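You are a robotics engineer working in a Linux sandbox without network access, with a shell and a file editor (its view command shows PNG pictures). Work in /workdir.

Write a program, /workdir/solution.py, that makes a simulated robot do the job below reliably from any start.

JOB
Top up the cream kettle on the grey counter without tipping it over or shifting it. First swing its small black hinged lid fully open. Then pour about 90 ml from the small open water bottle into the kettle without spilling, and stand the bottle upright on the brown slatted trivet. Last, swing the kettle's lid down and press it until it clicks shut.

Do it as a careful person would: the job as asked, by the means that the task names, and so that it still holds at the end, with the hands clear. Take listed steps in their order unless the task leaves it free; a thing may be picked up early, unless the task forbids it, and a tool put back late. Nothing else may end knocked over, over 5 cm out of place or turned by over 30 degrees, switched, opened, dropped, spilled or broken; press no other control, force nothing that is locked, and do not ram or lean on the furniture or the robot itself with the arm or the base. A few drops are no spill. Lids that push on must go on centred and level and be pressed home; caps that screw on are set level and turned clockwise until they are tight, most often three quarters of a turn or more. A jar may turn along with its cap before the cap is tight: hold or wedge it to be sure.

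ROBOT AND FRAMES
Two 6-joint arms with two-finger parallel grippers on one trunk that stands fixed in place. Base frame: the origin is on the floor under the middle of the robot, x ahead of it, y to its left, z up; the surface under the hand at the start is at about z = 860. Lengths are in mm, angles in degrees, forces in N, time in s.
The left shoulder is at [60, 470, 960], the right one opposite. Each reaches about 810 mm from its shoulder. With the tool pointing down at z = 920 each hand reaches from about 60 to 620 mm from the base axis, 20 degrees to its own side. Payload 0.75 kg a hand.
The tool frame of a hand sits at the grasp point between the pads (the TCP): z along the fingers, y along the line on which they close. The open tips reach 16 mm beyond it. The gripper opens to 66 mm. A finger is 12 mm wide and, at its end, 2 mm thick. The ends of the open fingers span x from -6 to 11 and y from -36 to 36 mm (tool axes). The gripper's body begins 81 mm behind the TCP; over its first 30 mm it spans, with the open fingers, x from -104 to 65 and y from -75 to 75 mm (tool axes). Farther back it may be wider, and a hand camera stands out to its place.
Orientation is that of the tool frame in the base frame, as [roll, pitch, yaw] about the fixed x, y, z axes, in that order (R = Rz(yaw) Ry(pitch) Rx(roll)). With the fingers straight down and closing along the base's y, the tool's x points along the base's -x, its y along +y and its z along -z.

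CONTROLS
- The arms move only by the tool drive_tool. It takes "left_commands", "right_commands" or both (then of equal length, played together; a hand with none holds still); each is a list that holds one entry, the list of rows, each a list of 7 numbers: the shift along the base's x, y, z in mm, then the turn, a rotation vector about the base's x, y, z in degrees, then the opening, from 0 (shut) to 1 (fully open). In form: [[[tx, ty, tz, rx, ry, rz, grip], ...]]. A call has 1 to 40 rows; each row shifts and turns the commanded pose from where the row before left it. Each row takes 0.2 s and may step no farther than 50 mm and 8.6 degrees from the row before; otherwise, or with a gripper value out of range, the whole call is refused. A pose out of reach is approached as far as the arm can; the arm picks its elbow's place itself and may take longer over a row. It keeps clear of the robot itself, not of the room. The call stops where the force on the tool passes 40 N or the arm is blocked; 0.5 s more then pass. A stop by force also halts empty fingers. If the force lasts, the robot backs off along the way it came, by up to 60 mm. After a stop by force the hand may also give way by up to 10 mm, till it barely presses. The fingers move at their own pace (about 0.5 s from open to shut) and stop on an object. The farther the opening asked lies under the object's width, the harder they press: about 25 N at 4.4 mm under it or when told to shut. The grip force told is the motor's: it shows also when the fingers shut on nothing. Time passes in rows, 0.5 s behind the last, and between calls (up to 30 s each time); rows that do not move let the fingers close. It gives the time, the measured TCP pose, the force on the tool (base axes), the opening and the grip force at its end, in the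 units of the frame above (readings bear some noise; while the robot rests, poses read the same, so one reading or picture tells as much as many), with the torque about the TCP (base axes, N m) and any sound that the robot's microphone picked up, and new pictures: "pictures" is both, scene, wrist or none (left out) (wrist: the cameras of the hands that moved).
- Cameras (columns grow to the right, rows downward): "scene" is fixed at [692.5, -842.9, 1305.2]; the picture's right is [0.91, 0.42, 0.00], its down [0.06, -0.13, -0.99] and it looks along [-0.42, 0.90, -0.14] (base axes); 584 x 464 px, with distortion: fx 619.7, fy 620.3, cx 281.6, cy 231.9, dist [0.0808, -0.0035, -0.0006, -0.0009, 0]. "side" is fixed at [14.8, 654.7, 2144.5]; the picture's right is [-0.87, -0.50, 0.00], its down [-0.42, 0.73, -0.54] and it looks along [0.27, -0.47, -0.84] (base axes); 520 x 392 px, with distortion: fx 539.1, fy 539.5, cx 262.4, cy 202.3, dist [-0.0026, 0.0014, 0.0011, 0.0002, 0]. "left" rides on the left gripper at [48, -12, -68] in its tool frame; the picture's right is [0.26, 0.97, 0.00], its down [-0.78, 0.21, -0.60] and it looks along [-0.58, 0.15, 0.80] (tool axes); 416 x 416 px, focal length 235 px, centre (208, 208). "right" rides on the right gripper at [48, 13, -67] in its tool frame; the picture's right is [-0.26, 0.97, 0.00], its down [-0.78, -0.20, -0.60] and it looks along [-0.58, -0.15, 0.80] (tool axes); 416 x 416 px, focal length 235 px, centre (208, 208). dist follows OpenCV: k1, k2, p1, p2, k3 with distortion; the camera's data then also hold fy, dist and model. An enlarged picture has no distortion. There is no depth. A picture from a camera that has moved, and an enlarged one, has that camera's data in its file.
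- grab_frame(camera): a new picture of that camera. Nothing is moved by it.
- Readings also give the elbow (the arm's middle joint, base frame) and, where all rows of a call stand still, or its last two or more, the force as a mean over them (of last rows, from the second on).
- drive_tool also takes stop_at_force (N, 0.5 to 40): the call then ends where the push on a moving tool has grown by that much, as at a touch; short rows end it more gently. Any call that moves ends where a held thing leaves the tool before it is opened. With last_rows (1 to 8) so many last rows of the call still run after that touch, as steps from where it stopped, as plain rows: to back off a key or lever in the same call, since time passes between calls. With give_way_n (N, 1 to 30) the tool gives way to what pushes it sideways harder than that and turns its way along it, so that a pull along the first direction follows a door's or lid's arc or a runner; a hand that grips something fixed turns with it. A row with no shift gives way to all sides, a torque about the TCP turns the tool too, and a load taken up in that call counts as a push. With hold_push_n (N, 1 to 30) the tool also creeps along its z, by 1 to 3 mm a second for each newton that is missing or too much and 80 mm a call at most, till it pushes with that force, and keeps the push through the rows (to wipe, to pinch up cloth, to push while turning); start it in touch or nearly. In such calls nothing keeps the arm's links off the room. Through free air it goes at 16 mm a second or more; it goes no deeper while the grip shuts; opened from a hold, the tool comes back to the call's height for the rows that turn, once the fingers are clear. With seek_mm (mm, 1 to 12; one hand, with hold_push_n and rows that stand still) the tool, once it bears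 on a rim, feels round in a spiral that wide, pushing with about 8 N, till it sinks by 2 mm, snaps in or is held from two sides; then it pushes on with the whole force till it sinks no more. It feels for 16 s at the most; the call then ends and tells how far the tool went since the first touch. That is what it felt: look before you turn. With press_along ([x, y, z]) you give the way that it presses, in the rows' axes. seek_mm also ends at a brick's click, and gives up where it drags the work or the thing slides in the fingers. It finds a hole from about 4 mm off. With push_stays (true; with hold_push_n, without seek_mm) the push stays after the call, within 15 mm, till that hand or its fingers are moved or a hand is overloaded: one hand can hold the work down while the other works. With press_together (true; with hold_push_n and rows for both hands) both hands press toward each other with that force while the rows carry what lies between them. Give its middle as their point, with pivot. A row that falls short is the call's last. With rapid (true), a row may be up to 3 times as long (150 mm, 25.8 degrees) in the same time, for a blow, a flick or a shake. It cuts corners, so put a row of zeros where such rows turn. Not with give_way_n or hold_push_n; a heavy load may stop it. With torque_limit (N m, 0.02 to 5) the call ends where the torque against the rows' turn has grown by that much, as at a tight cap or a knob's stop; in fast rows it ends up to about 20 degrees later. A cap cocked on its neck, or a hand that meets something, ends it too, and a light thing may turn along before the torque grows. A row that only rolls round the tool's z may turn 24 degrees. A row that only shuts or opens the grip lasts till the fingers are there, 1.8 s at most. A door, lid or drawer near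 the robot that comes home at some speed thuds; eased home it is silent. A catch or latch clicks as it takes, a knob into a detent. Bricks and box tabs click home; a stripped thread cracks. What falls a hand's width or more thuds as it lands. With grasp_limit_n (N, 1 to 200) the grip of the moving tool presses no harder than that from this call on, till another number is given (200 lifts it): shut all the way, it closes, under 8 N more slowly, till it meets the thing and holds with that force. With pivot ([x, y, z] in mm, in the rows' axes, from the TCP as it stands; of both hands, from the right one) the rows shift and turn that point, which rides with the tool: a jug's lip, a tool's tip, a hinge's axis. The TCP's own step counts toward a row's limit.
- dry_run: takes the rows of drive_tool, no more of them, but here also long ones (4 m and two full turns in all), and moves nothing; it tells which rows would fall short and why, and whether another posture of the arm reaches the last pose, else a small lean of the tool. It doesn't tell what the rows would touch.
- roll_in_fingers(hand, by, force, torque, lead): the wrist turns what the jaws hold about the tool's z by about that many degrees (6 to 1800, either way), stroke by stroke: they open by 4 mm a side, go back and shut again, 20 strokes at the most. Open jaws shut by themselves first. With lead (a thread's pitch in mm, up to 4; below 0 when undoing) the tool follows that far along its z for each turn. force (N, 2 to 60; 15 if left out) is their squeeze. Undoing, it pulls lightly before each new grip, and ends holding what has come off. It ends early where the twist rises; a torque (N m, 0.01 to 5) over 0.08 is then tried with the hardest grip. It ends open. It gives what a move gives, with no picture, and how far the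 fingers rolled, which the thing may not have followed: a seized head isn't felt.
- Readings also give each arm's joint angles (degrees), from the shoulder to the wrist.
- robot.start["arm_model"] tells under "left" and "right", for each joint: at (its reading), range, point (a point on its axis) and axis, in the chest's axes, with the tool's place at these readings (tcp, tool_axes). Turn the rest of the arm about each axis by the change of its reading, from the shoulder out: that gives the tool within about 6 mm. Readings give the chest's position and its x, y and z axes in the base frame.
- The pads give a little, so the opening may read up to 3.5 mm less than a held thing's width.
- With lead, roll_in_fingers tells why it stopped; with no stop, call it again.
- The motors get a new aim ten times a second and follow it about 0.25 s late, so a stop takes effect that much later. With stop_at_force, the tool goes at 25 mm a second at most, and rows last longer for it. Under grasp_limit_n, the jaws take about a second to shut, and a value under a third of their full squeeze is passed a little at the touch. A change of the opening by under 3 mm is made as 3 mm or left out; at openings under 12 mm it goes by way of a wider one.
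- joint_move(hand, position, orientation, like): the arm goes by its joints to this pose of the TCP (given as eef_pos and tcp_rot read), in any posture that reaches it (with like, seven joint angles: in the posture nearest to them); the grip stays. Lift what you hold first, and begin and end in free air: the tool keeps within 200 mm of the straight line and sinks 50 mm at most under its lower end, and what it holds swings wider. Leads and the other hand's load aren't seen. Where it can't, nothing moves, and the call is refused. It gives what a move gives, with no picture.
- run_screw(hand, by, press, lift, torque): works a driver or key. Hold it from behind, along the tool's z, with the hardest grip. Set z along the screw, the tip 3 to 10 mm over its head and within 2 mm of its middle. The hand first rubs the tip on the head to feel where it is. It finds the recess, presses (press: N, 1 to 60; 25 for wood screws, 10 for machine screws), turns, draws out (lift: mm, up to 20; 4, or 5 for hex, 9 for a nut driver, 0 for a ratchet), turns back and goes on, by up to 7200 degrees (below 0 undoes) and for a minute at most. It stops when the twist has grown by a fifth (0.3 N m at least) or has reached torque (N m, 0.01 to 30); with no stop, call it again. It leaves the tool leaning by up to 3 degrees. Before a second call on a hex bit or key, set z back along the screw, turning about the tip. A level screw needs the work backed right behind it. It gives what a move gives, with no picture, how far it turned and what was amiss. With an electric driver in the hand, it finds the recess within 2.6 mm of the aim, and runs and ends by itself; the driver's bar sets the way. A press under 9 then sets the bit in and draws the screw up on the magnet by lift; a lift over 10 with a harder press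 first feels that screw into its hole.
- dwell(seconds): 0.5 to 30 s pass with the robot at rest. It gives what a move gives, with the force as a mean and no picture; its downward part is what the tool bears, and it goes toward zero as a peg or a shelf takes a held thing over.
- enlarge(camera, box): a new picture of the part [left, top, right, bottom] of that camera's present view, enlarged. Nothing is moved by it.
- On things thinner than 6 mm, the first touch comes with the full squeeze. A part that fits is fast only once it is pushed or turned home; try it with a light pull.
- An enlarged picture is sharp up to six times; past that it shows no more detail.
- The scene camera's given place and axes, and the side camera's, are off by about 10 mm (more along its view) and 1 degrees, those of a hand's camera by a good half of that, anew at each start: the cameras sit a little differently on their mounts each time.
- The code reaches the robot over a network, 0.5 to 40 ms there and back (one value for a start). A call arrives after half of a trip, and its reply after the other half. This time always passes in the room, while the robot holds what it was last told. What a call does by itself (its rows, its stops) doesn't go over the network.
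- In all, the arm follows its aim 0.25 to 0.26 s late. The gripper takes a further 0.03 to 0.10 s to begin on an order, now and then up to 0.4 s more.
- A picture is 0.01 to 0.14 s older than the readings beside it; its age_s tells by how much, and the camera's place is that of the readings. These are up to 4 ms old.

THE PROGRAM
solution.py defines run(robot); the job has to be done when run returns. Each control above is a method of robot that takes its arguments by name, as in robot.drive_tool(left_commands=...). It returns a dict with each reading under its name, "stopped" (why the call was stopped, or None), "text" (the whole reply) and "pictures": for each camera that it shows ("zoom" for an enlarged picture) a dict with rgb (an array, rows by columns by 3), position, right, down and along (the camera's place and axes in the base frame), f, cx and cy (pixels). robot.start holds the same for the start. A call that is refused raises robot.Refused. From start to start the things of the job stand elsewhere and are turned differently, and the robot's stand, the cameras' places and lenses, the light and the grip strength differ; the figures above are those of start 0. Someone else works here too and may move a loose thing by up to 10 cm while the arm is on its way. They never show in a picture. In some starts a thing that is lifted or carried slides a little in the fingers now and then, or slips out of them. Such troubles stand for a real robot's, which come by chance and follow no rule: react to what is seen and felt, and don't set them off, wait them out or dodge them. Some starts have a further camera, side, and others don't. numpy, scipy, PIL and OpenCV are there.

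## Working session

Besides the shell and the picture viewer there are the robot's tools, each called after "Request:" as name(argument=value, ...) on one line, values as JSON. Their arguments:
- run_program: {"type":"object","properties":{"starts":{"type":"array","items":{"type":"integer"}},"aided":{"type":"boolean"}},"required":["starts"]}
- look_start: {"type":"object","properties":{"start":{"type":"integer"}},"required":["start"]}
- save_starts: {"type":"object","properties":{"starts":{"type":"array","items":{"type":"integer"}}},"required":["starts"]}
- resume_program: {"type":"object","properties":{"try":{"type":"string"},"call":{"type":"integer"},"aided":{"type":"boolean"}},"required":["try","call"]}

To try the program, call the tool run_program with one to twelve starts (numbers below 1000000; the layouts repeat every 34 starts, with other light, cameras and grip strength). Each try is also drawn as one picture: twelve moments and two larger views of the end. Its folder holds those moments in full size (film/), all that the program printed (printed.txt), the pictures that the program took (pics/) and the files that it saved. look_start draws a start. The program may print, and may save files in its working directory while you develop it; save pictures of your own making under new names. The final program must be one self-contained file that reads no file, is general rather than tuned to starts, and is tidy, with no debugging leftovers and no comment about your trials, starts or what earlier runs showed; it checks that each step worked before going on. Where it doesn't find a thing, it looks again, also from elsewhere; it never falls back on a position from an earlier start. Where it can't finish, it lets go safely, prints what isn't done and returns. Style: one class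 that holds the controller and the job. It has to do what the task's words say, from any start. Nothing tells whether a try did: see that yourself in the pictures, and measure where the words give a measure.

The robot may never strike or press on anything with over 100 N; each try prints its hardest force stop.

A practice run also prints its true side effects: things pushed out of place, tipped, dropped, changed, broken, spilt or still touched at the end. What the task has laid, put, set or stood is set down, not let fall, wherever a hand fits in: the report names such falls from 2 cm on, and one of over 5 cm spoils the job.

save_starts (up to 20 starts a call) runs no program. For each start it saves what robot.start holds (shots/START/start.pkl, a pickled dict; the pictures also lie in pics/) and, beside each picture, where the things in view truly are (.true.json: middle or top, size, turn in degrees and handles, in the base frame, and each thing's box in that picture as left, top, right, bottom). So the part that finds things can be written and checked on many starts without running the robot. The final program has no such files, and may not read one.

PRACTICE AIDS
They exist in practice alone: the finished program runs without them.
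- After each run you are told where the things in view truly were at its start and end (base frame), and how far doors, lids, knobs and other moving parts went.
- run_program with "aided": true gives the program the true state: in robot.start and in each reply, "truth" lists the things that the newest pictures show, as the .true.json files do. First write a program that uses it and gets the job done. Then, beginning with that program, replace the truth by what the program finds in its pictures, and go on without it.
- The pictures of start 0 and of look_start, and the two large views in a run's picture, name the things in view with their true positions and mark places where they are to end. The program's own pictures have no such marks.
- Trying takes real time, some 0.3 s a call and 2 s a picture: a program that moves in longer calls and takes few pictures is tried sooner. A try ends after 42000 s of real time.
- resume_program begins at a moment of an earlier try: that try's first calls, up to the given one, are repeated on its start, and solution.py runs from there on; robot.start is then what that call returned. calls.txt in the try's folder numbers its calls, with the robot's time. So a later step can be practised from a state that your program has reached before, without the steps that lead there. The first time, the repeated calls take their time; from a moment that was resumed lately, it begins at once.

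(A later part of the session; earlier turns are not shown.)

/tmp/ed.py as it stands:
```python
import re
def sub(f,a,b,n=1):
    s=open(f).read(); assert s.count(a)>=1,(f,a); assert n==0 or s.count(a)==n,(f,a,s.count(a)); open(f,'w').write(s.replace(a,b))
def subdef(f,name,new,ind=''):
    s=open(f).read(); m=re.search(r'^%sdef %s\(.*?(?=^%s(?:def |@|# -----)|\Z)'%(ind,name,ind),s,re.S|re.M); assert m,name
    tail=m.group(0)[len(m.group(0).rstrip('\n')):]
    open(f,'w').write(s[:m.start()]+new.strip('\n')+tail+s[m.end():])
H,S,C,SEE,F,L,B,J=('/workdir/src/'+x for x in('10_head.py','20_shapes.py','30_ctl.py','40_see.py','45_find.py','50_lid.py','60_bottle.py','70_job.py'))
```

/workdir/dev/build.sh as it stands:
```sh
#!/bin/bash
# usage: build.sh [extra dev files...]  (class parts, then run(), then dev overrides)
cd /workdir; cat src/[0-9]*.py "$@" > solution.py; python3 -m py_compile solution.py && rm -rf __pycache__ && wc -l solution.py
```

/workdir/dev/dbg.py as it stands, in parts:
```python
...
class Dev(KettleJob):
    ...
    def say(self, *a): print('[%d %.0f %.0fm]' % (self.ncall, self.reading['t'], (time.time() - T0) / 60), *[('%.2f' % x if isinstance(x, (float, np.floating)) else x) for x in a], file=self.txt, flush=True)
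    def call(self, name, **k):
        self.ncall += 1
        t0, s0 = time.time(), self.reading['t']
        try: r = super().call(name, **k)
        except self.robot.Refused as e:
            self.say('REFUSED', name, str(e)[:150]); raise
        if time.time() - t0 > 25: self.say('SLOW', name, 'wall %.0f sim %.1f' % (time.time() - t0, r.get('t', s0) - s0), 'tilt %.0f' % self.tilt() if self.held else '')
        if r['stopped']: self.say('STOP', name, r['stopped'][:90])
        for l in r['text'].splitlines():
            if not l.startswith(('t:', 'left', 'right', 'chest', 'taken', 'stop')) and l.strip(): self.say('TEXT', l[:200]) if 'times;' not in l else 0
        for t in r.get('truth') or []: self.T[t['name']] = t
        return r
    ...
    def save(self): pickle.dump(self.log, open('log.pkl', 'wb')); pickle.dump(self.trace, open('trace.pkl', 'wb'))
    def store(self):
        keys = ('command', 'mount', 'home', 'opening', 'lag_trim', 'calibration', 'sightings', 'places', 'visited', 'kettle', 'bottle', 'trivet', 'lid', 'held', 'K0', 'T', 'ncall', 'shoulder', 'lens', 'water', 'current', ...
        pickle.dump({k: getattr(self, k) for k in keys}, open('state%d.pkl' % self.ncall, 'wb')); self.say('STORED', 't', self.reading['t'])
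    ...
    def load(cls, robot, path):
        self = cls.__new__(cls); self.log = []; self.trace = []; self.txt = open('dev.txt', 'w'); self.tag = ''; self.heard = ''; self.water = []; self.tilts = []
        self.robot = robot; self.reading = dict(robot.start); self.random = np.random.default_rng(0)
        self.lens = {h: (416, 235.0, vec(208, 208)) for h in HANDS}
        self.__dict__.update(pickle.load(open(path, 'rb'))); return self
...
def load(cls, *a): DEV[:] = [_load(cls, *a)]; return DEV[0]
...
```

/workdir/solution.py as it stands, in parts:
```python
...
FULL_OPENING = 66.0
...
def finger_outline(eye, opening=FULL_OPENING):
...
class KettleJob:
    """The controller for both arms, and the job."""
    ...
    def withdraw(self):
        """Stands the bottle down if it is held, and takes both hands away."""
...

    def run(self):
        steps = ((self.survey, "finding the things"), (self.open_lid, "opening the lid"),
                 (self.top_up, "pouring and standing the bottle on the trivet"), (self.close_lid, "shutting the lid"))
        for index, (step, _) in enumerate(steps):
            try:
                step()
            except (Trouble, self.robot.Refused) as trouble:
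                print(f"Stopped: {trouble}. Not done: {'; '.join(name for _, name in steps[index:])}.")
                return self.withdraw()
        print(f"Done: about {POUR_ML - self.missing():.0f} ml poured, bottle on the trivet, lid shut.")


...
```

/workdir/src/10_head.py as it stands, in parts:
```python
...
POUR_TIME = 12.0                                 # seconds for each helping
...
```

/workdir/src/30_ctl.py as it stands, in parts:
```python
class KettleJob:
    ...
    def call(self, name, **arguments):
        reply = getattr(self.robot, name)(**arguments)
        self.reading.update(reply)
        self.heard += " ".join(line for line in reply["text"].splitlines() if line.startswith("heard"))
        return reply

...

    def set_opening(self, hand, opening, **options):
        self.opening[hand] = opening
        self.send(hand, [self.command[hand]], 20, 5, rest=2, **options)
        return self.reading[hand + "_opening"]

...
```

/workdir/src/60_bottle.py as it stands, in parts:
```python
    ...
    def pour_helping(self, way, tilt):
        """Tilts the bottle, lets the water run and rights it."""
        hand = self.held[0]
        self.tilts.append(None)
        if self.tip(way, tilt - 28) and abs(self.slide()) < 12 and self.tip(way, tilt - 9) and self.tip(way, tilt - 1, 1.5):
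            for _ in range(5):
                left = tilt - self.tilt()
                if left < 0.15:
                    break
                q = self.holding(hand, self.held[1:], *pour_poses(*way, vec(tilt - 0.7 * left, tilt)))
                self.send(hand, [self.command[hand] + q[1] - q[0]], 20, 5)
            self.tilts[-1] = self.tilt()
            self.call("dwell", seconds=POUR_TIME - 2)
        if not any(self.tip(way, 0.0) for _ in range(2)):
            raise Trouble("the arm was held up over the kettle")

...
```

```bash
cd /workdir; cat src/50_lid.py; ls shots | tr '\n' ' '; ls shots/12 shots/12/pics
```

```text
    # ------------------------------------------------------------ the lid

    def feasible(self, q):
        """Whether paths of joint angles (..., steps, 6) keep off limits, wrist flips and a stretched arm."""
        with np.errstate(invalid="ignore"):
            return ((joint_room(q).min(-1) > 3) & (np.abs(q[..., 4]).min(-1) > 10) & (q[..., 2].min(-1) > 36)
                    & (np.abs(np.diff(q, axis=-2)).max((-1, -2)) < 45))

    @staticmethod
    def strain(q):
        """A cost for paths that stretch the arm or come near its limits."""
        return (np.interp(q[..., 2].min(-1), (36, 62, 80), (85, 14, 0)) + np.maximum(14 - joint_room(q).min(-1), 0)
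                + np.maximum(20 - np.abs(q[..., 4]).min(-1), 0))

    def body_gap(self, hand, q, lid=None):
        """The least gap between the things and an arm at q, fingers apart."""
        centres, radii, body = self.spheres(hand, q, LID_GRIP_OPENING)
        return (self.obstacle_distance(centres[..., body:, :], lid=lid) - radii[body:]).min()

    def plan_lever(self, tried):
        R, t = self.standing(self.kettle)
        plans = []
        for hand, azimuth, branch, standoff in product(HANDS, range(-180, 180, 5), (1, -1), (75, 45)):
            axes, hold, lever = lever_grip(azimuth)
            away = unit(UP - 40 / standoff * axes[:, 2])
            Rs = R @ turn(1, vec(0, 0, 0, 10)) @ axes
            q = self.solve(hand, (KNOB + vec(standoff, 30, -3, 5)[:, None] * away) @ R.T + t - apply(Rs, hold), Rs, branch)
            if self.feasible(q) and (gap := self.body_gap(hand, q)) > 2:
                cost = (self.strain(q) - lever - np.interp(gap, (2, 8, 20), (-10, 8, 20)) + 30 * math.sin(math.radians(azimuth)) ** 2 - 0.4 * standoff
                        + 0.15 * abs(q[2, 4]) + 15 * sum(h == hand and abs(wrap(a - azimuth)) < 15 for h, a in tried))
                plans.append((cost, hand, azimuth, (KNOB, axes, hold, branch), away, standoff))
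        if not plans:
            raise Trouble("no hand can get at the lid's knob")
        return min(plans, key=lambda plan: plan[0])[1:]

    def pinch_knob(self, hand):
        return 11 < self.set_opening(hand, 0) < 28

    def leave_knob(self, hand, away, distance):
        self.relax(hand)
        self.set_opening(hand, LID_GRIP_OPENING)
        self.retreat(hand, self.pose(hand)[0] + distance * self.standing(self.kettle)[0] @ away)
        self.set_opening(hand, FULL_OPENING)

    def unlatch(self, tried):
        """Prises the lid off its catch. A plain pull would tip the light kettle, so the fingers pinch the
        knob, bear on the lid behind it and lever it up."""
        hand, azimuth, grip, away, standoff = self.plan_lever(tried)
        tried.append((hand, azimuth))
        self.park(OTHER[hand])
        shift = self.close_in(hand, "kettle", grip, away, (standoff, 35))
        if shift is None:
            return hand
        (R, t), (_, axes, hold, _) = self.standing(self.kettle), grip
        p = R @ (KNOB - axes @ hold) + t + shift
        self.set_opening(hand, LID_GRIP_OPENING)
        self.glide(hand, p + 12 * UP, R @ axes, within=1.5)
        self.follow(hand, self.line(hand, p - 4 * UP, R @ axes, 4), 5, learn=False)
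        if self.pinch_knob(hand):
            p, start = self.pose(hand)
            knob = first = p + start @ hold
            lowest = knob[2]
            for step in range(1, 13):
                turned = from_rotvec(1.2 * vec(step - 1, step)[:, None] * R[:, 1]) @ start
                before, q = self.solve(hand, np.r_[first[:2], knob[2]] - turned @ hold, turned)
                force = vec(-min(0.4 * step, 1.2), 0, np.interp(step, (4, 12), (-2, 2)))
                if joint_room(q) < -4 or self.bear(hand, q, q - before, np.r_[R @ force, min(0.15 * step, 0.6) * R[:, 1]]):
                    break
                p, now = self.pose(hand)
                knob = p + now @ hold
                lowest = min(lowest, knob[2])
                if knob[2] > lowest + 3:
                    self.relax(hand)
                    self.glide(hand, p + 4 * UP, from_rotvec(2 * R[:, 1]) @ now)
                    break
        self.leave_knob(hand, away, standoff - 5)
        return hand

    def plan_pinch(self, start, end, tried):
        """A pinch on the knob that can take the lid from one angle to another. The pads stay square to
        the lid, and the tool may pivot about them on the way."""
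        R, t = self.standing(self.kettle)
        s = np.linspace(0, 1, 9)
        angles = start + s * (end - start)
        azimuth, first, last, branch = grid(np.arange(0, 360, 10), np.arange(-80, 81, 10), np.arange(-80, 81, 10), (1, -1))
        axes, knob = knob_grip(angles, azimuth[:, None], first[:, None] + s * (last - first)[:, None])
        away = unit(0.5 * lid_pose(angles[::8])[0][..., 2] - axes[:, ::8, :, 2])
        steps = np.r_[0, 0, np.arange(9), 8]
        P = (knob - apply(axes, KNOB_HOLD))[:, steps]
        P[:, :2] += vec(70, 35)[:, None] * away[:, :1]
        P[:, -1] += 40 * away[:, 1]
        plans = []
        for hand in HANDS:
            q = self.solve(hand, P @ R.T + t, R @ axes[:, steps], branch[:, None])
            cost = (self.strain(q) + 0.4 * np.maximum(np.maximum(np.abs(first), np.abs(last)) - 50, 0)
                    + 0.05 * np.abs(last - first) + 0.5 * np.clip(first, -10, 60)
                    + 0.02 * np.abs(np.diff(q, axis=1)).sum((1, 2)))
            for h, a in tried:
                cost += 15 * (h == hand) * (np.abs(wrap(azimuth - a)) < 25)
            good = np.flatnonzero(self.feasible(q))
            for i in good[np.argsort(cost[good])][:600]:
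                if all(self.body_gap(hand, q[i, k], angles[steps[k]]) > 12
                       and self.clearance(hand, q[i, k], LID_GRIP_OPENING, skip=("lid", "arm")) > 5 for k in (2, 10, 0, 11, 4, 6, 8)):
                    way = knob_grip(np.linspace(start, end, 28), azimuth[i], np.linspace(first[i], last[i], 28))
                    plans.append((cost[i], hand, azimuth[i], partial(self.pinch_lid, hand, *way, branch[i], away[i], end)))
                    break
        return plans

    def plan_hook(self, start, end, tried):
        R, t = self.standing(self.kettle)
        plans = []
        for hand, yaw, pitch, side, branch in product(HANDS, range(-32, 33, 8), (30, 36, 42), (1, -1), (1, -1)):
            angles, tips, axes, hold = hook_path(start, end, yaw, pitch, side)
            steps = np.r_[0, 0, np.arange(0, len(tips), 5), -1]
            back = np.r_[95, 50, np.zeros(len(steps) - 3), 55][:, None]
            P = tips[steps] - apply(axes[steps], hold + back * UP)
            q = self.solve(hand, P @ R.T + t, R @ axes[steps], branch)
            if self.feasible(q) and all(self.body_gap(hand, pose, angle) > 8 for pose, angle in zip(q, angles[steps])):
                cost = (HOOK_COST + self.strain(q) + 0.03 * yaw ** 2 + 0.3 * abs(pitch - 40) + 0.02 * np.abs(np.diff(q, axis=0)).sum()
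                        + 15 * sum(h == hand and a == 360 + side for h, a in tried))
                plans.append((cost, hand, 360 + side, partial(self.hook_lid, hand, tips, axes, hold, branch)))
        return plans

    def pinch_lid(self, hand, axes, knob, branch, away, end):
        """Takes the lid by its knob along a way; down on its catch, it is pressed home as well."""
        shift = self.close_in(hand, "kettle", (knob[0], axes[0], KNOB_HOLD, branch), away[0], (70, 35))
        if shift is None:
            return
        R, t = self.standing(self.kettle)
        P, axes = (knob - apply(axes, KNOB_HOLD)) @ R.T + t + shift, R @ axes
        self.set_opening(hand, LID_GRIP_OPENING)
        self.glide(hand, P[0] + 10 * R @ away[0], axes[0], within=1.5)
        self.glide(hand, P[0], axes[0], 5, within=1.5)
        path = self.solve(hand, P, axes)
        if joint_room(path).min() < -4 or not self.pinch_knob(hand):
            return self.leave_knob(hand, away[0], 65)
        self.work_along(hand, path[1:], 6)
        if end < LID_AJAR:
            self.press_home(hand)
        self.leave_knob(hand, away[1], 40)

    def hook_lid(self, hand, tips, axes, hold, branch):
        """Takes the lid by its front edge along a way."""
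        shift = self.close_in(hand, "kettle", (tips[0], axes[0], hold, branch), -axes[0, :, 2], (95, 50))
        if shift is None:
            return
        R, t = self.standing(self.kettle)
        P, axes = (tips - apply(axes, hold)) @ R.T + t + shift, R @ axes
        path = self.solve(hand, P, axes)
        if joint_room(path).min() > -4:
            self.set_opening(hand, HOOK_OPENING)
            self.glide(hand, P[0], axes[0], 8, within=1.0)
            self.work_along(hand, path[1:], 5)
        p, now = self.pose(hand)
        self.retreat(hand, p - 55 * now[:, 2])
        self.set_opening(hand, FULL_OPENING)

    def work_along(self, hand, path, speed):
        """Follows a path; after a stop it tries once more from where it has got to."""
        if self.follow(hand, path, speed, learn=False):
            self.follow(hand, path[np.abs(path - self.angles(hand)).max(1).argmin():], speed, learn=False)

    def swing_lid(self, end, tried):
        """Swings the lid to the angle end, by its knob or, where that is hard to reach, by its edge."""
        plans = self.plan_pinch(self.lid, end, tried) + (self.plan_hook(self.lid, end, tried) if abs(end - self.lid) > 45 else [])
        if not plans:
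            raise Trouble("no hand can swing the lid")
        _, hand, manner, action = min(plans, key=lambda plan: plan[0])
        tried.append((hand, manner))
        self.park(OTHER[hand])
        action()
        return hand

    def press_home(self, hand):
        """Presses down on the pinched knob, harder step by step, till the catch clicks."""
        level, R = self.pose(hand)
        for force in range(3, 28, 3):
            if "click" in self.heard:
                return
            p = np.r_[level[:2], self.pose(hand)[0][2]]
            before, q = self.solve(hand, p - vec(0, 1.5)[:, None] * UP, R)
            if self.bear(hand, q, q - before, vec(0, 0, -force, 0, 0, 0)):
                return

    def measure_lid(self, hand, expected):
        """Reads the lid's angle from enlarged pictures taken from beside the hinge's axis. It takes more
        of them while the reading is weak, unexpected or halfway between shut and ajar."""
        self.lid, readings = None, []
        for attempt in range(5):
            R, t = self.standing(self.kettle)
            if self.look_at(hand, t + 190 * UP, (280, 350, 430), (14, 20), ("kettle",), novelty=0.2 + 0.3 * attempt,
                            liking=lambda eye: 30 * np.abs(unit(eye - t) @ R[:, 1]) - 10 * unit(eye - t) @ R[:, 0]):
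                view = self.snapshot(hand, t + 140 * UP, 190)
                seen = self.sight(view, "kettle")
                if seen:
                    score, angle = lid_in_view(view, view["axes"].T @ seen[0], to_camera(view, seen[1]))
                    backed = any(abs(angle - other) < 10 for other in [expected] + [a for s, a in readings if s > 0.5])
                    readings.append((score, angle))
                    if score > 0.6 and backed and abs(angle - LID_AJAR / 2) > 0.7:
                        break
        scores, angles = np.reshape(readings, (-1, 2)).T
        if scores.max(initial=0) < 0.25:
            raise Trouble("the lid can't be made out")
        alike = np.abs(angles - angles[:, None]) < 15
        chosen = alike[np.argmax(alike @ scores ** 2)]
        return np.average(angles[chosen], weights=scores[chosen] ** 2)

    def open_lid(self):
        levers, swings = [], []
        for _ in range(8):
            if self.lid == 0:
                hand = self.unlatch(levers)
                angle = self.measure_lid(hand, LID_AJAR)
            else:
                hand = self.swing_lid(LID_OPEN + 1 + len(swings), swings)
                angle = self.measure_lid(hand, LID_OPEN)
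            self.lid = LID_OPEN if angle > 70 else LID_AJAR if angle > LID_AJAR / 2 else 0.0
            if self.lid == LID_OPEN:
                return self.park(hand)
        raise Trouble("the lid would not open")

    def close_lid(self):
        swings = []
        for _ in range(5):
            self.heard = ""
            hand = self.swing_lid(LID_AJAR - 1, swings)
            clicked = "click" in self.heard
            angle = self.measure_lid(hand, 0.0)
            self.lid = LID_OPEN if angle > 70 else 0.0 if clicked or angle < LID_AJAR / 4 else LID_AJAR
            if self.lid == 0:
                return self.park(hand)
        raise Trouble("the lid would not click shut")
0 1 10 11 12 13 14 15 16 17 18 19 2 20 21 22 23 24 25 26 27 28 29 3 30 31 32 33 34 35 36 37 4 5 6 7 8 9 shots/12:
pics
start.pkl

shots/12/pics:
000_left.json
000_left.png
000_left.true.json
000_right.json
000_right.png
000_right.true.json
000_scene.json
000_scene.png
000_scene.true.json
000_side.json
000_side.png
000_side.true.json
```

```bash
cd /workdir; python3 - <<'E'
import json,glob,numpy as np
names={}
for s in range(34):
    T={}
    for f in glob.glob(f'shots/{s}/pics/*.true.json'):
        d=json.load(open(f))
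        items=d if isinstance(d,list) else d.get('things',d)
        for t in items: T.setdefault(t['name'],t)
    for n,t in T.items(): names.setdefault(n,[]).append((s,t.get('centre') or t.get('top'),t.get('size')))
for n,v in names.items():
    c=np.array([x[1] for x in v if x[1] is not None],float)
    print(n,len(v),c.min(0),c.max(0),v[0][2])
for n in names:
    for s,c,z in names[n]:
        if s==12: print(n,c,z)
E
```

```text
kettle lid 34 [ 361. -317. 1059.] [ 635.    7. 1059.] None
small water bottle 34 [ 303. -128.  964.] [660. 410. 964.] [62.0, 62.0, 208.0]
kettle 34 [ 356. -316.  958.] [630.  18. 958.] [219.0, 156.0, 196.0]
metal trivet 34 [285.  15. 864.] [544. 457. 864.] [170.0, 150.0, 8.0]
paper cup 34 [360. 450. 890.] [510. 800. 890.] [66.0, 66.0, 80.0]
coffee cup 24 [ 526. -660.  888.] [ 626. -360.  888.] [86.0, 64.0, 55.0]
coffee pot 17 [ 489. -772.  918.] [ 589. -522.  918.] [205.0, 82.0, 116.0]
bottle cap 34 [500. 430. 867.] [ 650.  785. 1159.] [33.0, 33.0, 14.0]
plastic beaker 31 [ 500.  585. 1145.] [ 650.  835. 1145.] [72.0, 72.0, 85.0]
right hot plate heat dial 13 [ 603. -665.  903.] [ 653. -415.  903.] None
tall water bottle 26 [ 500.  585. 1006.] [ 650.  785. 1006.] [88.0, 88.0, 313.0]
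left hot plate heat dial 18 [ 603. -535.  903.] [ 653. -335.  903.] None
washing machine power button 15 [259. 472. 760.] [409. 572. 760.] None
grey-capped bottle 16 [ 535.  700. 1014.] [ 635.  800. 1014.] [88.0, 88.0, 328.0]
washing machine start button 24 [259. 367. 760.] [409. 617. 760.] None
washing machine program dial 16 [251. 627. 776.] [401. 677. 776.] None
kettle switch 7 [ 329. -364.  882.] [ 595. -126.  882.] None
wide glazed door handle 9 [ 395. -868.  994.] [ 445. -718.  994.] None
kettle lid [489.0, -36.0, 1059.0] None
small water bottle [540.0, 410.0, 964.0] [62.0, 62.0, 208.0]
kettle [461.0, -42.0, 958.0] [219.0, 156.0, 196.0]
metal trivet [318.0, 401.0, 864.0] [170.0, 150.0, 8.0]
paper cup [410.0, 800.0, 890.0] [66.0, 66.0, 80.0]
coffee cup [576.0, -360.0, 888.0] [86.0, 64.0, 55.0]
coffee pot [539.0, -522.0, 918.0] [205.0, 82.0, 116.0]
bottle cap [600.0, 530.0, 867.0] [33.0, 33.0, 14.0]
right hot plate heat dial [653.0, -415.0, 903.0] None
wide glazed door handle [445.0, -718.0, 994.0] None
```

View /workdir/runs/027_start148/film.png

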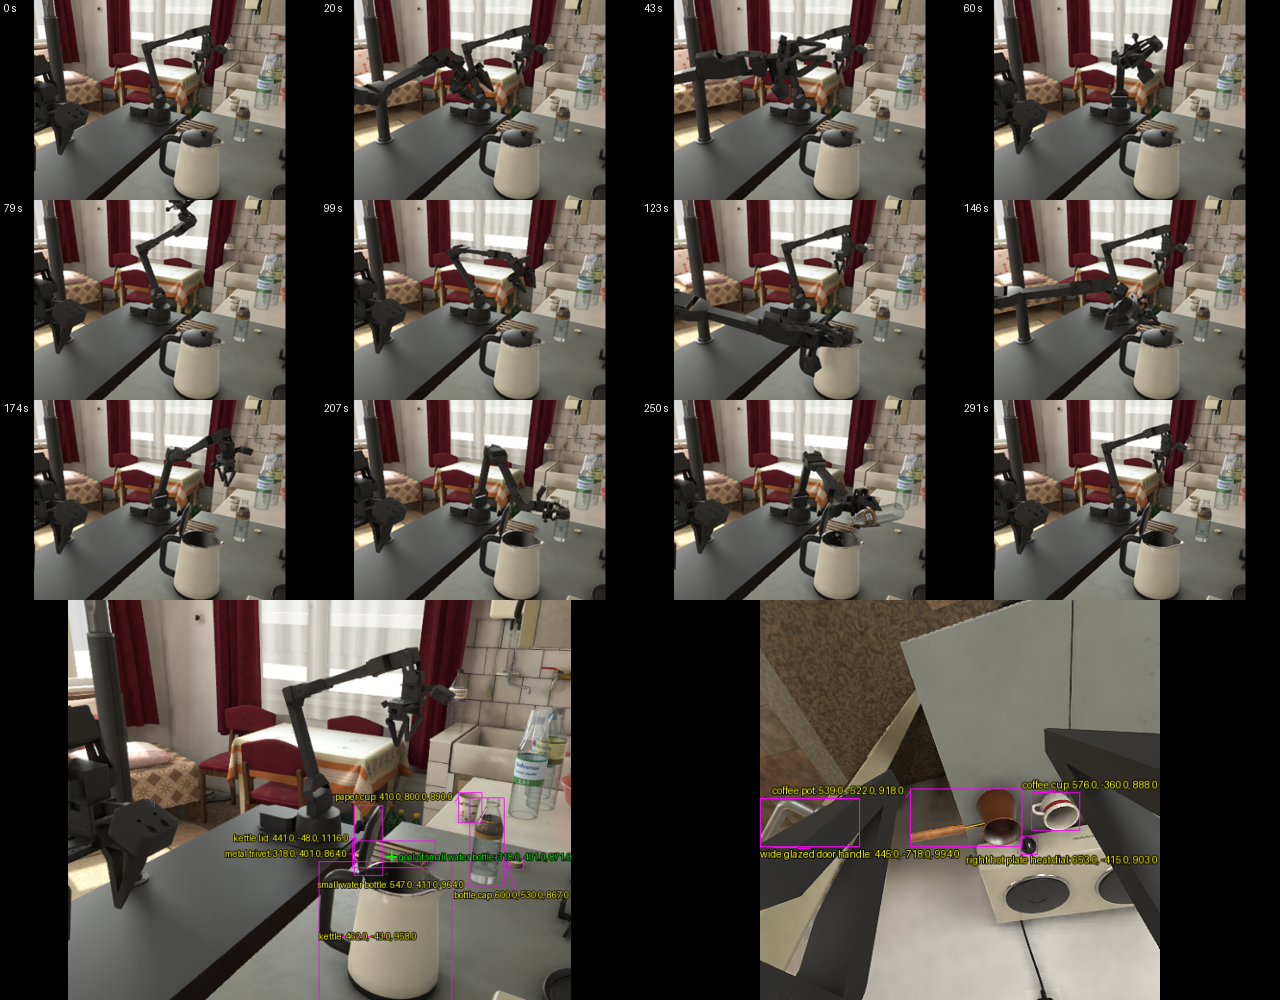

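```bash
cd /workdir; cat > /tmp/e1.py <<'E'
exec(open('/tmp/ed.py').read())
sub(C, '''        reply = getattr(self.robot, name)(**arguments)
        self.reading.update(reply)
''', '''        """Calls a control and notes its readings. A move or a rest that is broken off counts as stopped."""
        try:
            reply = getattr(self.robot, name)(**arguments)
        except self.robot.Refused as refusal:
            if name not in ("drive_tool", "dwell"):
                raise
            reply = dict(self.robot.dwell(seconds=0.5), stopped=str(refusal))
        self.reading.update(reply)
''')
sub(C, '''    def set_opening(self''', '''    def wait(self, seconds):
        """Rests, a second at a time."""
        end = self.reading["t"] + seconds
        while (left := end - self.reading["t"]) > 0.5:
            self.call("dwell", seconds=float(np.clip(left - 0.5, 0.5, 1.0)))

    def set_opening(self''')
sub(B, '''self.call("dwell", seconds=POUR_TIME - 2)''', '''self.wait(POUR_TIME - 1.5)''')
E
python3 /tmp/e1.py; cat src/20_shapes.py; cat dev/x7.py
```

```text
# ---------------------------------------------------------------- outline models
# Each model takes the camera's place in the thing's frame and returns outline points, their
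# outward normals, the kind of each edge and whether it can be seen from there.

def ring(radius, z, angle):
    return np.stack(np.broadcast_arrays(radius * np.cos(angle), radius * np.sin(angle), z), -1)


def crease(P, tangent, outward, eye, kind, seen=True):
    N = unit(np.cross(tangent, P - eye))
    return P, N * np.where(dot(N, outward) < 0, -1, 1)[:, None], np.full(len(P), kind), np.ones(len(P), bool) & seen


def hoop(radius, z, slope, eye, kind, upward, angles, facing=0.1):
    """The near side of a level circle on a turned surface whose radius grows by slope with height."""
    P = ring(radius, z, angles)
    seen = dot(unit(ring(1, -slope, angles)), unit(eye - P)) > facing
    return crease(P, ring(1, 0, angles + np.pi / 2), upward * ring(slope, 1, angles), eye, kind, seen)


def flanks(radius, z, slope, eye, kind):
    """Both side contours of a turned surface."""
    cosine = (radius + slope * (eye[2] - z)) / max(math.hypot(eye[0], eye[1]), 1e-6)
    half = np.arccos(np.clip(cosine, -1, 1))
    angles = math.atan2(eye[1], eye[0]) + np.r_[half, -half]
    radius, z, slope, cosine = (np.tile(a, 2) for a in np.broadcast_arrays(radius, z, slope, cosine))
    return ring(radius, z, angles), unit(ring(1, -slope, angles)), np.full(len(z), kind), np.abs(cosine) < 0.95


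def tube(centre, radius, thickness, angles, eye, kind):
    """The outer contour of a level ring with a rounded edge."""
    C = centre + ring(radius, 0, angles)
    across = np.cross(ring(1, 0, angles + np.pi / 2), unit(C - eye))
    N = unit(across) * np.where(dot(across, ring(1, 0, angles)) < 0, -1, 1)[:, None]
    return C + thickness * N, N, np.full(len(C), kind), np.linalg.norm(across, axis=1) > 0.2


def around(count):
    return np.arange(count) * 2 * np.pi / count


def joined(parts):
    return [np.concatenate(column) for column in zip(*parts)]


def finger_outline(eye, opening=FULL_OPENING):
    parts, y = [], opening / 2
    for side in (1, -1):
        k, m, n = np.linspace(2, 45, 18), np.linspace(2, 36, 18), np.linspace(-1, 6.3, 8)
        lines = ((np.c_[-2.27 - 0.339 * k, side * (y + 0.088 * k), 16.66 - k], vec(-1, 0, 0)),
                 (np.c_[7.56 + 0.211 * m, side * (y + 2.12 + 0.407 * m), 16.66 - m], vec(1, side, 0)),
                 (np.c_[n, side * y + 0 * n, 16.66 + 0 * n], UP))
        parts += [crease(P, np.gradient(P, axis=0), outward, eye, DARK) for P, outward in lines]
    return joined(parts)


def kettle_radius(z):
    s = (z - 14.6) / 179.7
    return 79.5 - 20.2 * s + 3.1 * s * (1 - s)


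def handle_curve():
    def corner(a, b, c, count):
        s = np.linspace(0, 1, count, endpoint=False)[:, None]
        return (1 - s) ** 2 * a + 2 * s * (1 - s) * b + s ** 2 * c
    a, b, c, d = vec(66, 0, 174.8), vec(120.8, 0, 179.6), vec(128.6, 0, 44.8), vec(82, 0, 33.3)
    b0, b1, c0, c1 = b - 35.2 * unit(b - a), b + 35.2 * unit(c - b), c - 29.4 * unit(c - b), c + 29.4 * unit(d - c)
    return np.vstack([np.linspace(a, b0, 4, endpoint=False), corner(b0, b, b1, 9),
                      np.linspace(b1, c0, 9, endpoint=False), corner(c0, c, c1, 8), np.linspace(c1, d, 3)])


def knob_outline(eye):
    """The part of the knob's contour that doesn't lie before the equally dark lid."""
    P, N, kind, seen = tube(KNOB, 8.0, 3.6, around(20), eye, DARK)
    behind = P + (P - eye) * ((P[:, 2] - 201) / np.maximum(eye[2] - P[:, 2], 1))[:, None]
    return P, N, kind, (np.hypot(behind[:, 0], behind[:, 1]) > 64) & (N[:, 2] > -0.6) & (unit(eye - KNOB)[2] > -0.2)


def lid_outline(eye, angle):
    """The lid's edge and its knob, at this angle (kettle frame)."""
    R, t = lid_pose(angle)
    eye = R.T @ (eye - t)
    angles = np.radians(np.linspace(-137, 137, 70 if np.linalg.norm(eye - KNOB) < 200 else 46))
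    P, N, kind, seen = tube(194.9 * UP, 56.0, 3.0, angles, eye, DARK)
    view = unit(eye - P)
    far = (dot(view, ring(1, 0, angles)) < 0.25 * view[:, 2]) | ((angle > 20) & (P[:, 0] < 35))
    edge = P, N, kind, seen & far & (np.abs(view[:, 2]) > 0.24) & (P[:, 0] < 55)
    P = np.linspace((LID_FRONT, -32, 197.6), (LID_FRONT, 32, 197.6), 10)
    front = crease(P, vec(0, 1, 0), vec(-1, 0, 0), eye, DARK, np.abs(unit(eye - P)[:, 2]) > 0.5)
    P, N, kind, seen = joined([edge, front, knob_outline(eye)])
    return P @ R.T + t, N @ R.T, kind, seen


def kettle_fittings(eye):
    """The outlines of the handle and of the water gauge."""
    C = handle_curve()
    across = np.cross(unit(np.gradient(C, axis=0)), unit(C - eye))
    parts = [(C + 10.9 * N, N, np.full(len(C), DARK), np.linalg.norm(across, axis=1) > 0.5)
             for N in (unit(across), -unit(across))]
    z, gauge = np.linspace(37, 136, 12), math.radians(-102.2)
    for side, end in ((1, 142.6), (-1, 31.0)):
        angles = gauge + side * 12.2 / kettle_radius(z)
        P = ring(kettle_radius(z), z, angles)
        parts.append(crease(P, np.gradient(P, axis=0), side * ring(1, 0, angles + np.pi / 2), eye, DARK,
                            dot(unit(ring(1, 0.1, angles)), unit(eye - P)) > 0.3))
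        parts.append(hoop(kettle_radius(end), end, -0.1, eye, DARK, side,
                          gauge + vec(-8, 0, 8) / kettle_radius(end), 0.3))
    return parts


def kettle_outline(eye, lid=0.0, fittings=True):
    """lid is the lid's angle, or None to leave the lid out."""
    z = np.linspace(24, 164, 24)
    parts = [flanks(kettle_radius(z), z, kettle_radius(z + 0.5) - kettle_radius(z - 0.5), eye, LIGHT),
             hoop(79.5, 13.1, -0.08, eye, LIGHT, -1, around(60), 0.05),
             hoop(79.3, -0.2, 0.0, eye, DARK, -1, around(60), 0.05),
             hoop(59.2, 192.6, -0.1, eye, LIGHT, 1, np.radians(np.linspace(-125, 125, 44)) if fittings else around(60), 0.05)]
    parts += kettle_fittings(eye) if fittings else []
    parts += [] if lid is None else [lid_outline(eye, lid)]
    P, N, kind, seen = joined(parts)
    sight = P[:, None] + unit(eye - P)[:, None] * np.linspace(8, 260, 22)[:, None]
    inside = (np.abs(sight[..., 2] - 100) < 100) & (np.hypot(sight[..., 0], sight[..., 1]) < 76.5 - 0.1 * sight[..., 2])
    if fittings:
        inside |= (np.linalg.norm(sight - (-58, 0, 178), axis=-1) < 24) & (P[:, 2:] < 170)
    if lid is not None:
        inside |= (lid_distance(sight, lid, knob=False) < 1) & (P[:, 2:] < RIM_Z)
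    return P, N, kind, seen & ~inside.any(1)


def bottle_outline(eye):
    z = np.linspace(130, 154, 8)
    radius = partial(np.interp, xp=BOTTLE_Z, fp=BOTTLE_R)
    parts = [hoop(*LABEL, 0, eye, ORANGE, -1, around(48)), hoop(31.0, 126.9, 0, eye, ORANGE, 1, around(48)),
             hoop(24.9, 155.4, -0.4, eye, ORANGE, -1, around(36)), hoop(23.2, 159.4, -0.4, eye, ORANGE, 1, around(36)),
             flanks(31.4, np.linspace(118, 125.5, 6), 0.0, eye, ORANGE),
             flanks(radius(z), z, (radius(z + 2) - radius(z - 2)) / 4, eye, DARK),
             hoop(29.0, -0.3, 0, eye, LINE, -1, around(36), 0.25), tube(191.9 * UP, 15.4, 1.3, around(24), eye, ORANGE)]
    return joined(parts)


def trivet_pattern(yaw, pixel):
    """The trivet from above, its frame and slats as ones; rows go along x."""
    steps = np.arange(-120, 120.1, 1.0)
    x, y, _ = np.abs((np.c_[tuple(grid(steps, steps, [0]))] @ turn(2, yaw)).T)
    edge = solid_distance(x - 62, y - 52) - 24
    pattern = (edge < 0) & ((edge > -6) | (np.abs(y % 34 - 17) < 8))
    size = int(240 / pixel) + 1
    return cv2.resize(pattern.reshape(len(steps), -1).astype(np.float32), (size, size), interpolation=cv2.INTER_AREA)


# ---------------------------------------------------------------- pictures
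# A view is a dict: a picture with its lens data, feature images, the camera's pose and a mask of the fingers.

def feature_images(rgb):
    smooth = cv2.GaussianBlur(np.asarray(rgb, np.float32), (0, 0), 0.7)
    grey = smooth.mean(2)
    return [grey, -grey, 2.0 * (smooth[..., 0] - smooth[..., 2]), 2.5 * (cv2.GaussianBlur(grey, (0, 0), 2.0) - grey)]


def sample(image, uv):
    flat = (np.reshape(uv, (-1, 2)) - 0.5).astype(np.float32)
    padded = np.pad(flat, ((0, -len(flat) % 1024), (0, 0))).reshape(-1, 1024, 2)
    values = cv2.remap(image, padded, None, cv2.INTER_LINEAR, borderMode=cv2.BORDER_REPLICATE)
    return values.reshape((-1,) + image.shape[2:])[:len(flat)].reshape(np.shape(uv)[:-1] + image.shape[2:])


def pixels(view, X):
    """Pixel positions of points given in the camera's frame."""
    return X[..., :2] / np.maximum(X[..., 2:], 1.0) * view["f"] + view["centre"]


def to_camera(view, P):
    return (P - view["eye"]) @ view["axes"]


def in_picture(view, uv):
    """Whether these pixels lie in the picture and are not covered by the fingers."""
    height, width = view["free"].shape
    return ((uv > 3) & (uv < (width - 3, height - 3))).all(-1) & (sample(view["free"], uv) > 0.5)


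def outline_in_view(view, model, R, t):
    """The visible outline of a model at pose R, t in the camera's frame: points, pixels, normals, kinds."""
    P, N, kind, seen = model(-R.T @ t)
    X = P @ R.T + t
    uv = pixels(view, X)
    seen = seen & (X[:, 2] > 15) & in_picture(view, uv)
    return X[seen], uv[seen], unit((N @ R.T)[seen, :2]), kind[seen]


def edge_strength(images, uv, normal, kind, width):
    """Contrast across edges at uv (points by trials by 2), positive where it is of the expected kind."""
    strength = np.zeros(uv.shape[:2], np.float32)
    for k in np.unique(kind):
        at, step = uv[kind == k], width * normal[kind == k, None]
        strength[kind == k] = (sample(images[k], at) if k == LINE else
                               sample(images[k], at - step) - sample(images[k], at + step))
    return strength


def outline_scores(view, model, R, t, shifts, width):
    """How well an outline lies on edges of about this width (pixels), for each shift in the camera's frame."""
    X, _, normal, kind = outline_in_view(view, model, R, t)
    if len(X) < 20:
        return np.zeros(len(shifts))
    width = round(max(width, 1.0))
    if width not in view["blurred"]:
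        view["blurred"][width] = [cv2.GaussianBlur(image, (0, 0), 0.6 * width) for image in view["images"]]
    uv = pixels(view, X[:, None] + shifts)
    strength = edge_strength(view["blurred"][width], uv, normal, kind, width) * in_picture(view, uv)
    return np.tanh(strength / 25).sum(0) / math.sqrt(len(X))


def fit_outline(view, model, R, t, reaches, middle, slack=(4.0, 30.0)):
    """Fits a model's pose in the camera's frame to the edges within each of the reaches (pixels) in turn.

    slack is how far the first pose may be off (degrees, mm). The result holds the pose, its
    information matrix (turn about middle in radians, then shift) and the share of edges that match.
    """
    first_R, first_middle = R, R @ middle + t
    prior = np.diag(np.repeat([math.radians(slack[0]), slack[1]], 3) ** -2.0)
    for reach in reaches:
        X, uv, normal, kind = outline_in_view(view, model, R, t)
        if len(X) < 20:
            return None
        offsets = np.arange(-reach - 0.5, reach + 0.6, 0.5)
        strength = edge_strength(view["images"], uv[:, None] + offsets[:, None] * normal[:, None], normal, kind, 1.0)
        inner = strength[:, 1:-1]
        peaks = (inner >= strength[:, :-2]) & (inner > strength[:, 2:]) & (inner > 3)
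        merit = peaks * np.sqrt(np.abs(inner)) * np.exp(-0.5 * (offsets[1:-1] / reach) ** 2)
        best, rows = merit.argmax(1) + 1, np.arange(len(X))
        before, peak, after = (strength[rows, best + k] for k in (-1, 0, 1))
        trust = peaks.any(1) * np.clip(peak / 15, 0, 1)
        gap = offsets[best] + np.clip(0.25 * (before - after) / np.minimum(before - 2 * peak + after, -1e-6), -1, 1)
        centre = R @ middle + t
        pull = view["f"] / X[:, 2:] * np.c_[normal, -dot(normal, X[:, :2] / X[:, 2:])]
        J = np.c_[np.cross(X - centre, pull), pull]
        drift = np.r_[np.radians(to_rotvec(R @ first_R.T)), centre - first_middle]
        step, scale = np.zeros(6), max(0.5, reach / 4)
        for _ in range(5):
            weight = trust / (1 + ((gap - J @ step) / scale) ** 2) ** 2 / (2 * scale) ** 2
            information = J.T @ (J * weight[:, None])
            step = np.linalg.solve(information + prior, J.T @ (weight * gap) - prior @ drift)
        R = from_rotvec(np.degrees(step[:3])) @ R
        t = centre + step[3:] - R @ middle
    matched = trust * (np.abs(gap - J @ step) < 2.2 * scale)
    return {"R": R, "t": t, "middle": middle, "information": information,
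            "quality": float(matched.mean()), "support": float(matched.sum())}


def best_fit(fits):
    return max(fits, key=lambda fit: fit["support"] * fit["quality"], default=None)


def lid_in_view(view, R, t):
    """The score and angle of the lid's best match, for a kettle at pose R, t in the camera's frame."""
    results = []
    for angle in np.r_[np.arange(-2, 5, 0.25), np.arange(76, 87, 1.0)]:
        X, uv, normal, kind = outline_in_view(view, partial(lid_outline, angle=angle), R, t)
        strength = edge_strength(view["images"], uv[:, None], normal, kind, 1.0) if len(X) else np.zeros(1)
        results.append((np.tanh(strength / 30).sum() / max(len(X), 12), angle))
    return max(results)


def slide_in_view(view, R, t, slides):
    """The score of the best of these slides down from the pose R, t in the camera's frame, and that slide.
    The holding hand's camera sees all of the label's lower edge from below, the far half through the wall."""
    rgb = cv2.GaussianBlur(np.asarray(view["rgb"], np.float32), (0, 0), 1.2) + 7
    dark, orange = -np.log(rgb.mean(2)) / 0.4, np.log(rgb[..., 0] / rgb[..., 2]) / 0.2
    slide, depth = grid(slides, np.arange(-12, 13, 2))
    edge = ring(*LABEL, around(72))
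    facing = dot(ring(1, 0, around(72)), unit(-R.T @ t - edge))
    X = (edge + np.c_[depth - 2, 0 * depth, -slide][:, None]) @ R.T + t
    uv = pixels(view, X)
    normal = unit(np.gradient(uv, axis=1)[..., ::-1] * (1, -1))
    normal *= np.sign(dot(normal, pixels(view, X + R[:, 2]) - uv))[..., None]
    seen, scores = in_picture(view, uv), -0.004 * np.abs(depth)
    for image, half in ((dark, facing < -0.25), (orange, facing < -0.25), (orange, facing > 0.25)):
        contrast = np.tanh(sample(image, uv + 3 * normal) - sample(image, uv - 3 * normal))
        scores += (contrast * seen * half).sum(1) / np.maximum((seen * half).sum(1), 12) / 3
    return scores.max(), slide[scores.argmax()]


def level_scores(view, R, t):
    """How plainly the rim of a water surface shows at each of LEVELS, for a bottle at pose R, t in the
    camera's frame. Refraction adds other arcs, so the near and the far half of the rim both count."""
    smooth = cv2.GaussianBlur(np.sqrt(np.asarray(view["rgb"], np.float32).mean(2) + 10), (0, 0), 0.9)
    gy, gx = np.gradient(smooth)
    tensor = cv2.GaussianBlur(np.dstack([gx * gx, gx * gy, gy * gy]), (0, 0), 1.0)
    up = view["axes"][2]
    across = unit(np.cross(up, t))
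    halves = []
    for side in (1, -1):
        angles = np.radians(np.linspace(18, 162, 50))[:, None]
        rim = WATER_RADIUS * (np.cos(angles) * across + side * np.sin(angles) * np.cross(up, across))
        uv = pixels(view, t + LEVELS[:, None, None] * R[:, 2] + rim)
        u, v = np.moveaxis(unit(np.gradient(uv, axis=1)), -1, 0)
        xx, xy, yy = np.moveaxis(sample(tensor, uv), -1, 0)
        aligned = ((xx - yy) * (v * v - u * u) - 4 * xy * u * v) / (xx + yy + 2 * np.median(xx + yy) + 0.002)
        halves.append((aligned * in_picture(view, uv)).mean(1))
    return np.mean(halves, 0) + np.min(halves, 0)


def agreed_level(profiles):
    """The water level that the views' scores agree on, or None while it isn't plain."""
    if len(profiles) < 3:
        return None
    profiles = np.array(profiles)
    total = maximum_filter1d(profiles, 7, axis=1).mean(0)
    near = np.abs(LEVELS - LEVELS[total.argmax()]) < 2.6
    heights, peaks = profiles[:, near].max(1), LEVELS[near][profiles[:, near].argmax(1)]
    rival = total[np.abs(LEVELS - LEVELS[total.argmax()]) > 4].max()
    if (heights > 0.3).sum() < 2 or total.max() < rival + 0.36 / len(profiles):
        return None
    return float(np.average(peaks, weights=np.maximum(heights, 0) ** 2))
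for _n in ('survey', 'open_lid', 'top_up'):
    def _f(self, _g=getattr(Dev, _n)):
        _g(self); self.store()
    setattr(Dev, _n, _f)
def run(robot):
    d = Dev(robot)
    try: d.run()
    except Exception: d.say(traceback.format_exc()[-900:]); print('CRASH')
    finally: d.save()
```

```bash
cd /workdir; cat > /tmp/e2.py <<'E'
exec(open('/tmp/ed.py').read())
sub(S, '''def finger_outline(eye, opening=FULL_OPENING):
    parts, y = [], opening / 2''', '''def finger_outline(eye):
    """The edges of the open fingers (tool frame)."""
    parts, y = [], FULL_OPENING / 2''')
sub(J, '''            except (Trouble, self.robot.Refused) as trouble:''', '''            except Exception as trouble:''')
sub(J, '''    def run(self):
''', '''    def run(self):
        """Does the steps in their order. Whatever goes wrong, it lets go safely and tells what is left."""
''')
E
python3 /tmp/e2.py; grep -n "finger_outline" src/*.py dev/dbg.py dev/ksim.py
cat > dev/x7.py <<'E'
for _n in ('survey', 'open_lid', 'top_up'):
    def _f(self, _g=getattr(Dev, _n)):
        _g(self); self.store()
    setattr(Dev, _n, _f)
def _w(self):
    self.say('WITHDRAW', traceback.format_exc()[-900:]); KettleJob.withdraw(self)
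Dev.withdraw = _w
def run(robot):
    d = Dev(robot)
    try: d.run()
    except Exception: d.say(traceback.format_exc()[-900:]); print('CRASH')
    finally: d.save()
E
sed -i "s/if r\['stopped'\]: self.say('STOP', name, r\['stopped'\]\[:90\])/if r['stopped']: self.say('STOP', name, str(r['stopped'])[:90])/; s/if time.time() - t0 > 25/if time.time() - t0 > 200/" dev/dbg.py
dev/build.sh dev/dbg.py dev/x7.py; python3 -c "import ast;ast.parse(open('solution.py').read())"; timeout 500 python3 dev/ksim.py 0 12 21 2>&1 | tail -8; df -h /workdir | tail -1; du -sh runs
```

```text
src/20_shapes.py:48:def finger_outline(eye):
src/40_see.py:52:        X, _, normal, kind = outline_in_view(view, finger_outline, R, t)
src/40_see.py:57:        fit = fit_outline(view, finger_outline, R, t + shifts[score.argmax()], (6, 5, 4, 3, 2, 2), vec(0, 0, 10), (0.4, 8))
2077 solution.py
/dev/vda        252G  4.9G   77G   6% /
3.1G	runs
```

```bash
cd /workdir; tail -25 dev/ksim.py
```

```text
    def travel(s,h,*a):
        r=super().travel(h,*a)
        if not r: s.notes.append('notravel')
        return r
    def close_in(s,*a):
        r=super().close_in(*a)
        if r is None: s.notes.append('NOCLOSE')
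        return r
    def search_trivet(s,v): return 1,s.trivet
    def measure_lid(s,h,expected): s.look_at(h,s.standing(s.kettle,190)[1],(280,350,430),(14,20),("kettle",)) or s.notes.append('NOLIDLOOK'); return expected
    def measure_water(s,h):
        R,t=s.bottle_pose(); n=sum(s.look_at(h,t+45*UP,(250,320,400,500,620,750),e+vec(-3,3),("bottle",),novelty=.6) for e in (14,22,30))
        if n<2: s.notes.append('look%d'%n)
        if n: s.water.append(s.vol)
        return n>0
    def pour_helping(s,way,tilt):
        super().pour_helping(way,tilt); s.vol-=45*(s.tilts[-1] is not None); s.notes.append('p(%d,%d)'%(wrap(way[1]-s.kettle[2]),way[2])) if len(s.tilts)==1 else 0
    def do_leg(s,h,pitch,pours,spot): s.notes.append('%s%d'%(h[0],pitch)); r=super().do_leg(h,pitch,pours,spot); r or s.notes.append('LEGFAIL'); return r
seed=int(sys.argv[1])
for n in map(int,sys.argv[2:]) if sys.argv[2:] else range(34):
    d=Sim(n,seed); t0=time.time()
    try: d.open_lid(); d.top_up(); d.close_lid(); r='ok'
    except Trouble as e: r='TROUBLE '+str(e)
    except Exception: r=traceback.format_exc()[-500:]
    print(n,r,' '.join(d.notes),'L%d z%d %.0fs'%(d.length,d.high,time.time()-t0),flush=True)
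```

```bash
cd /workdir; sed -i 's/^    def search_trivet(s,v): return 1,s.trivet/    def wait(s,x): pass\n&/' dev/ksim.py; timeout 200 python3 dev/ksim.py 0 12 21 2>&1 | tail -8
```

```text
12 ok l0 p(30,90) L821 z1106 4s
21 ok r0 p(80,90) L601 z1106 5s
```

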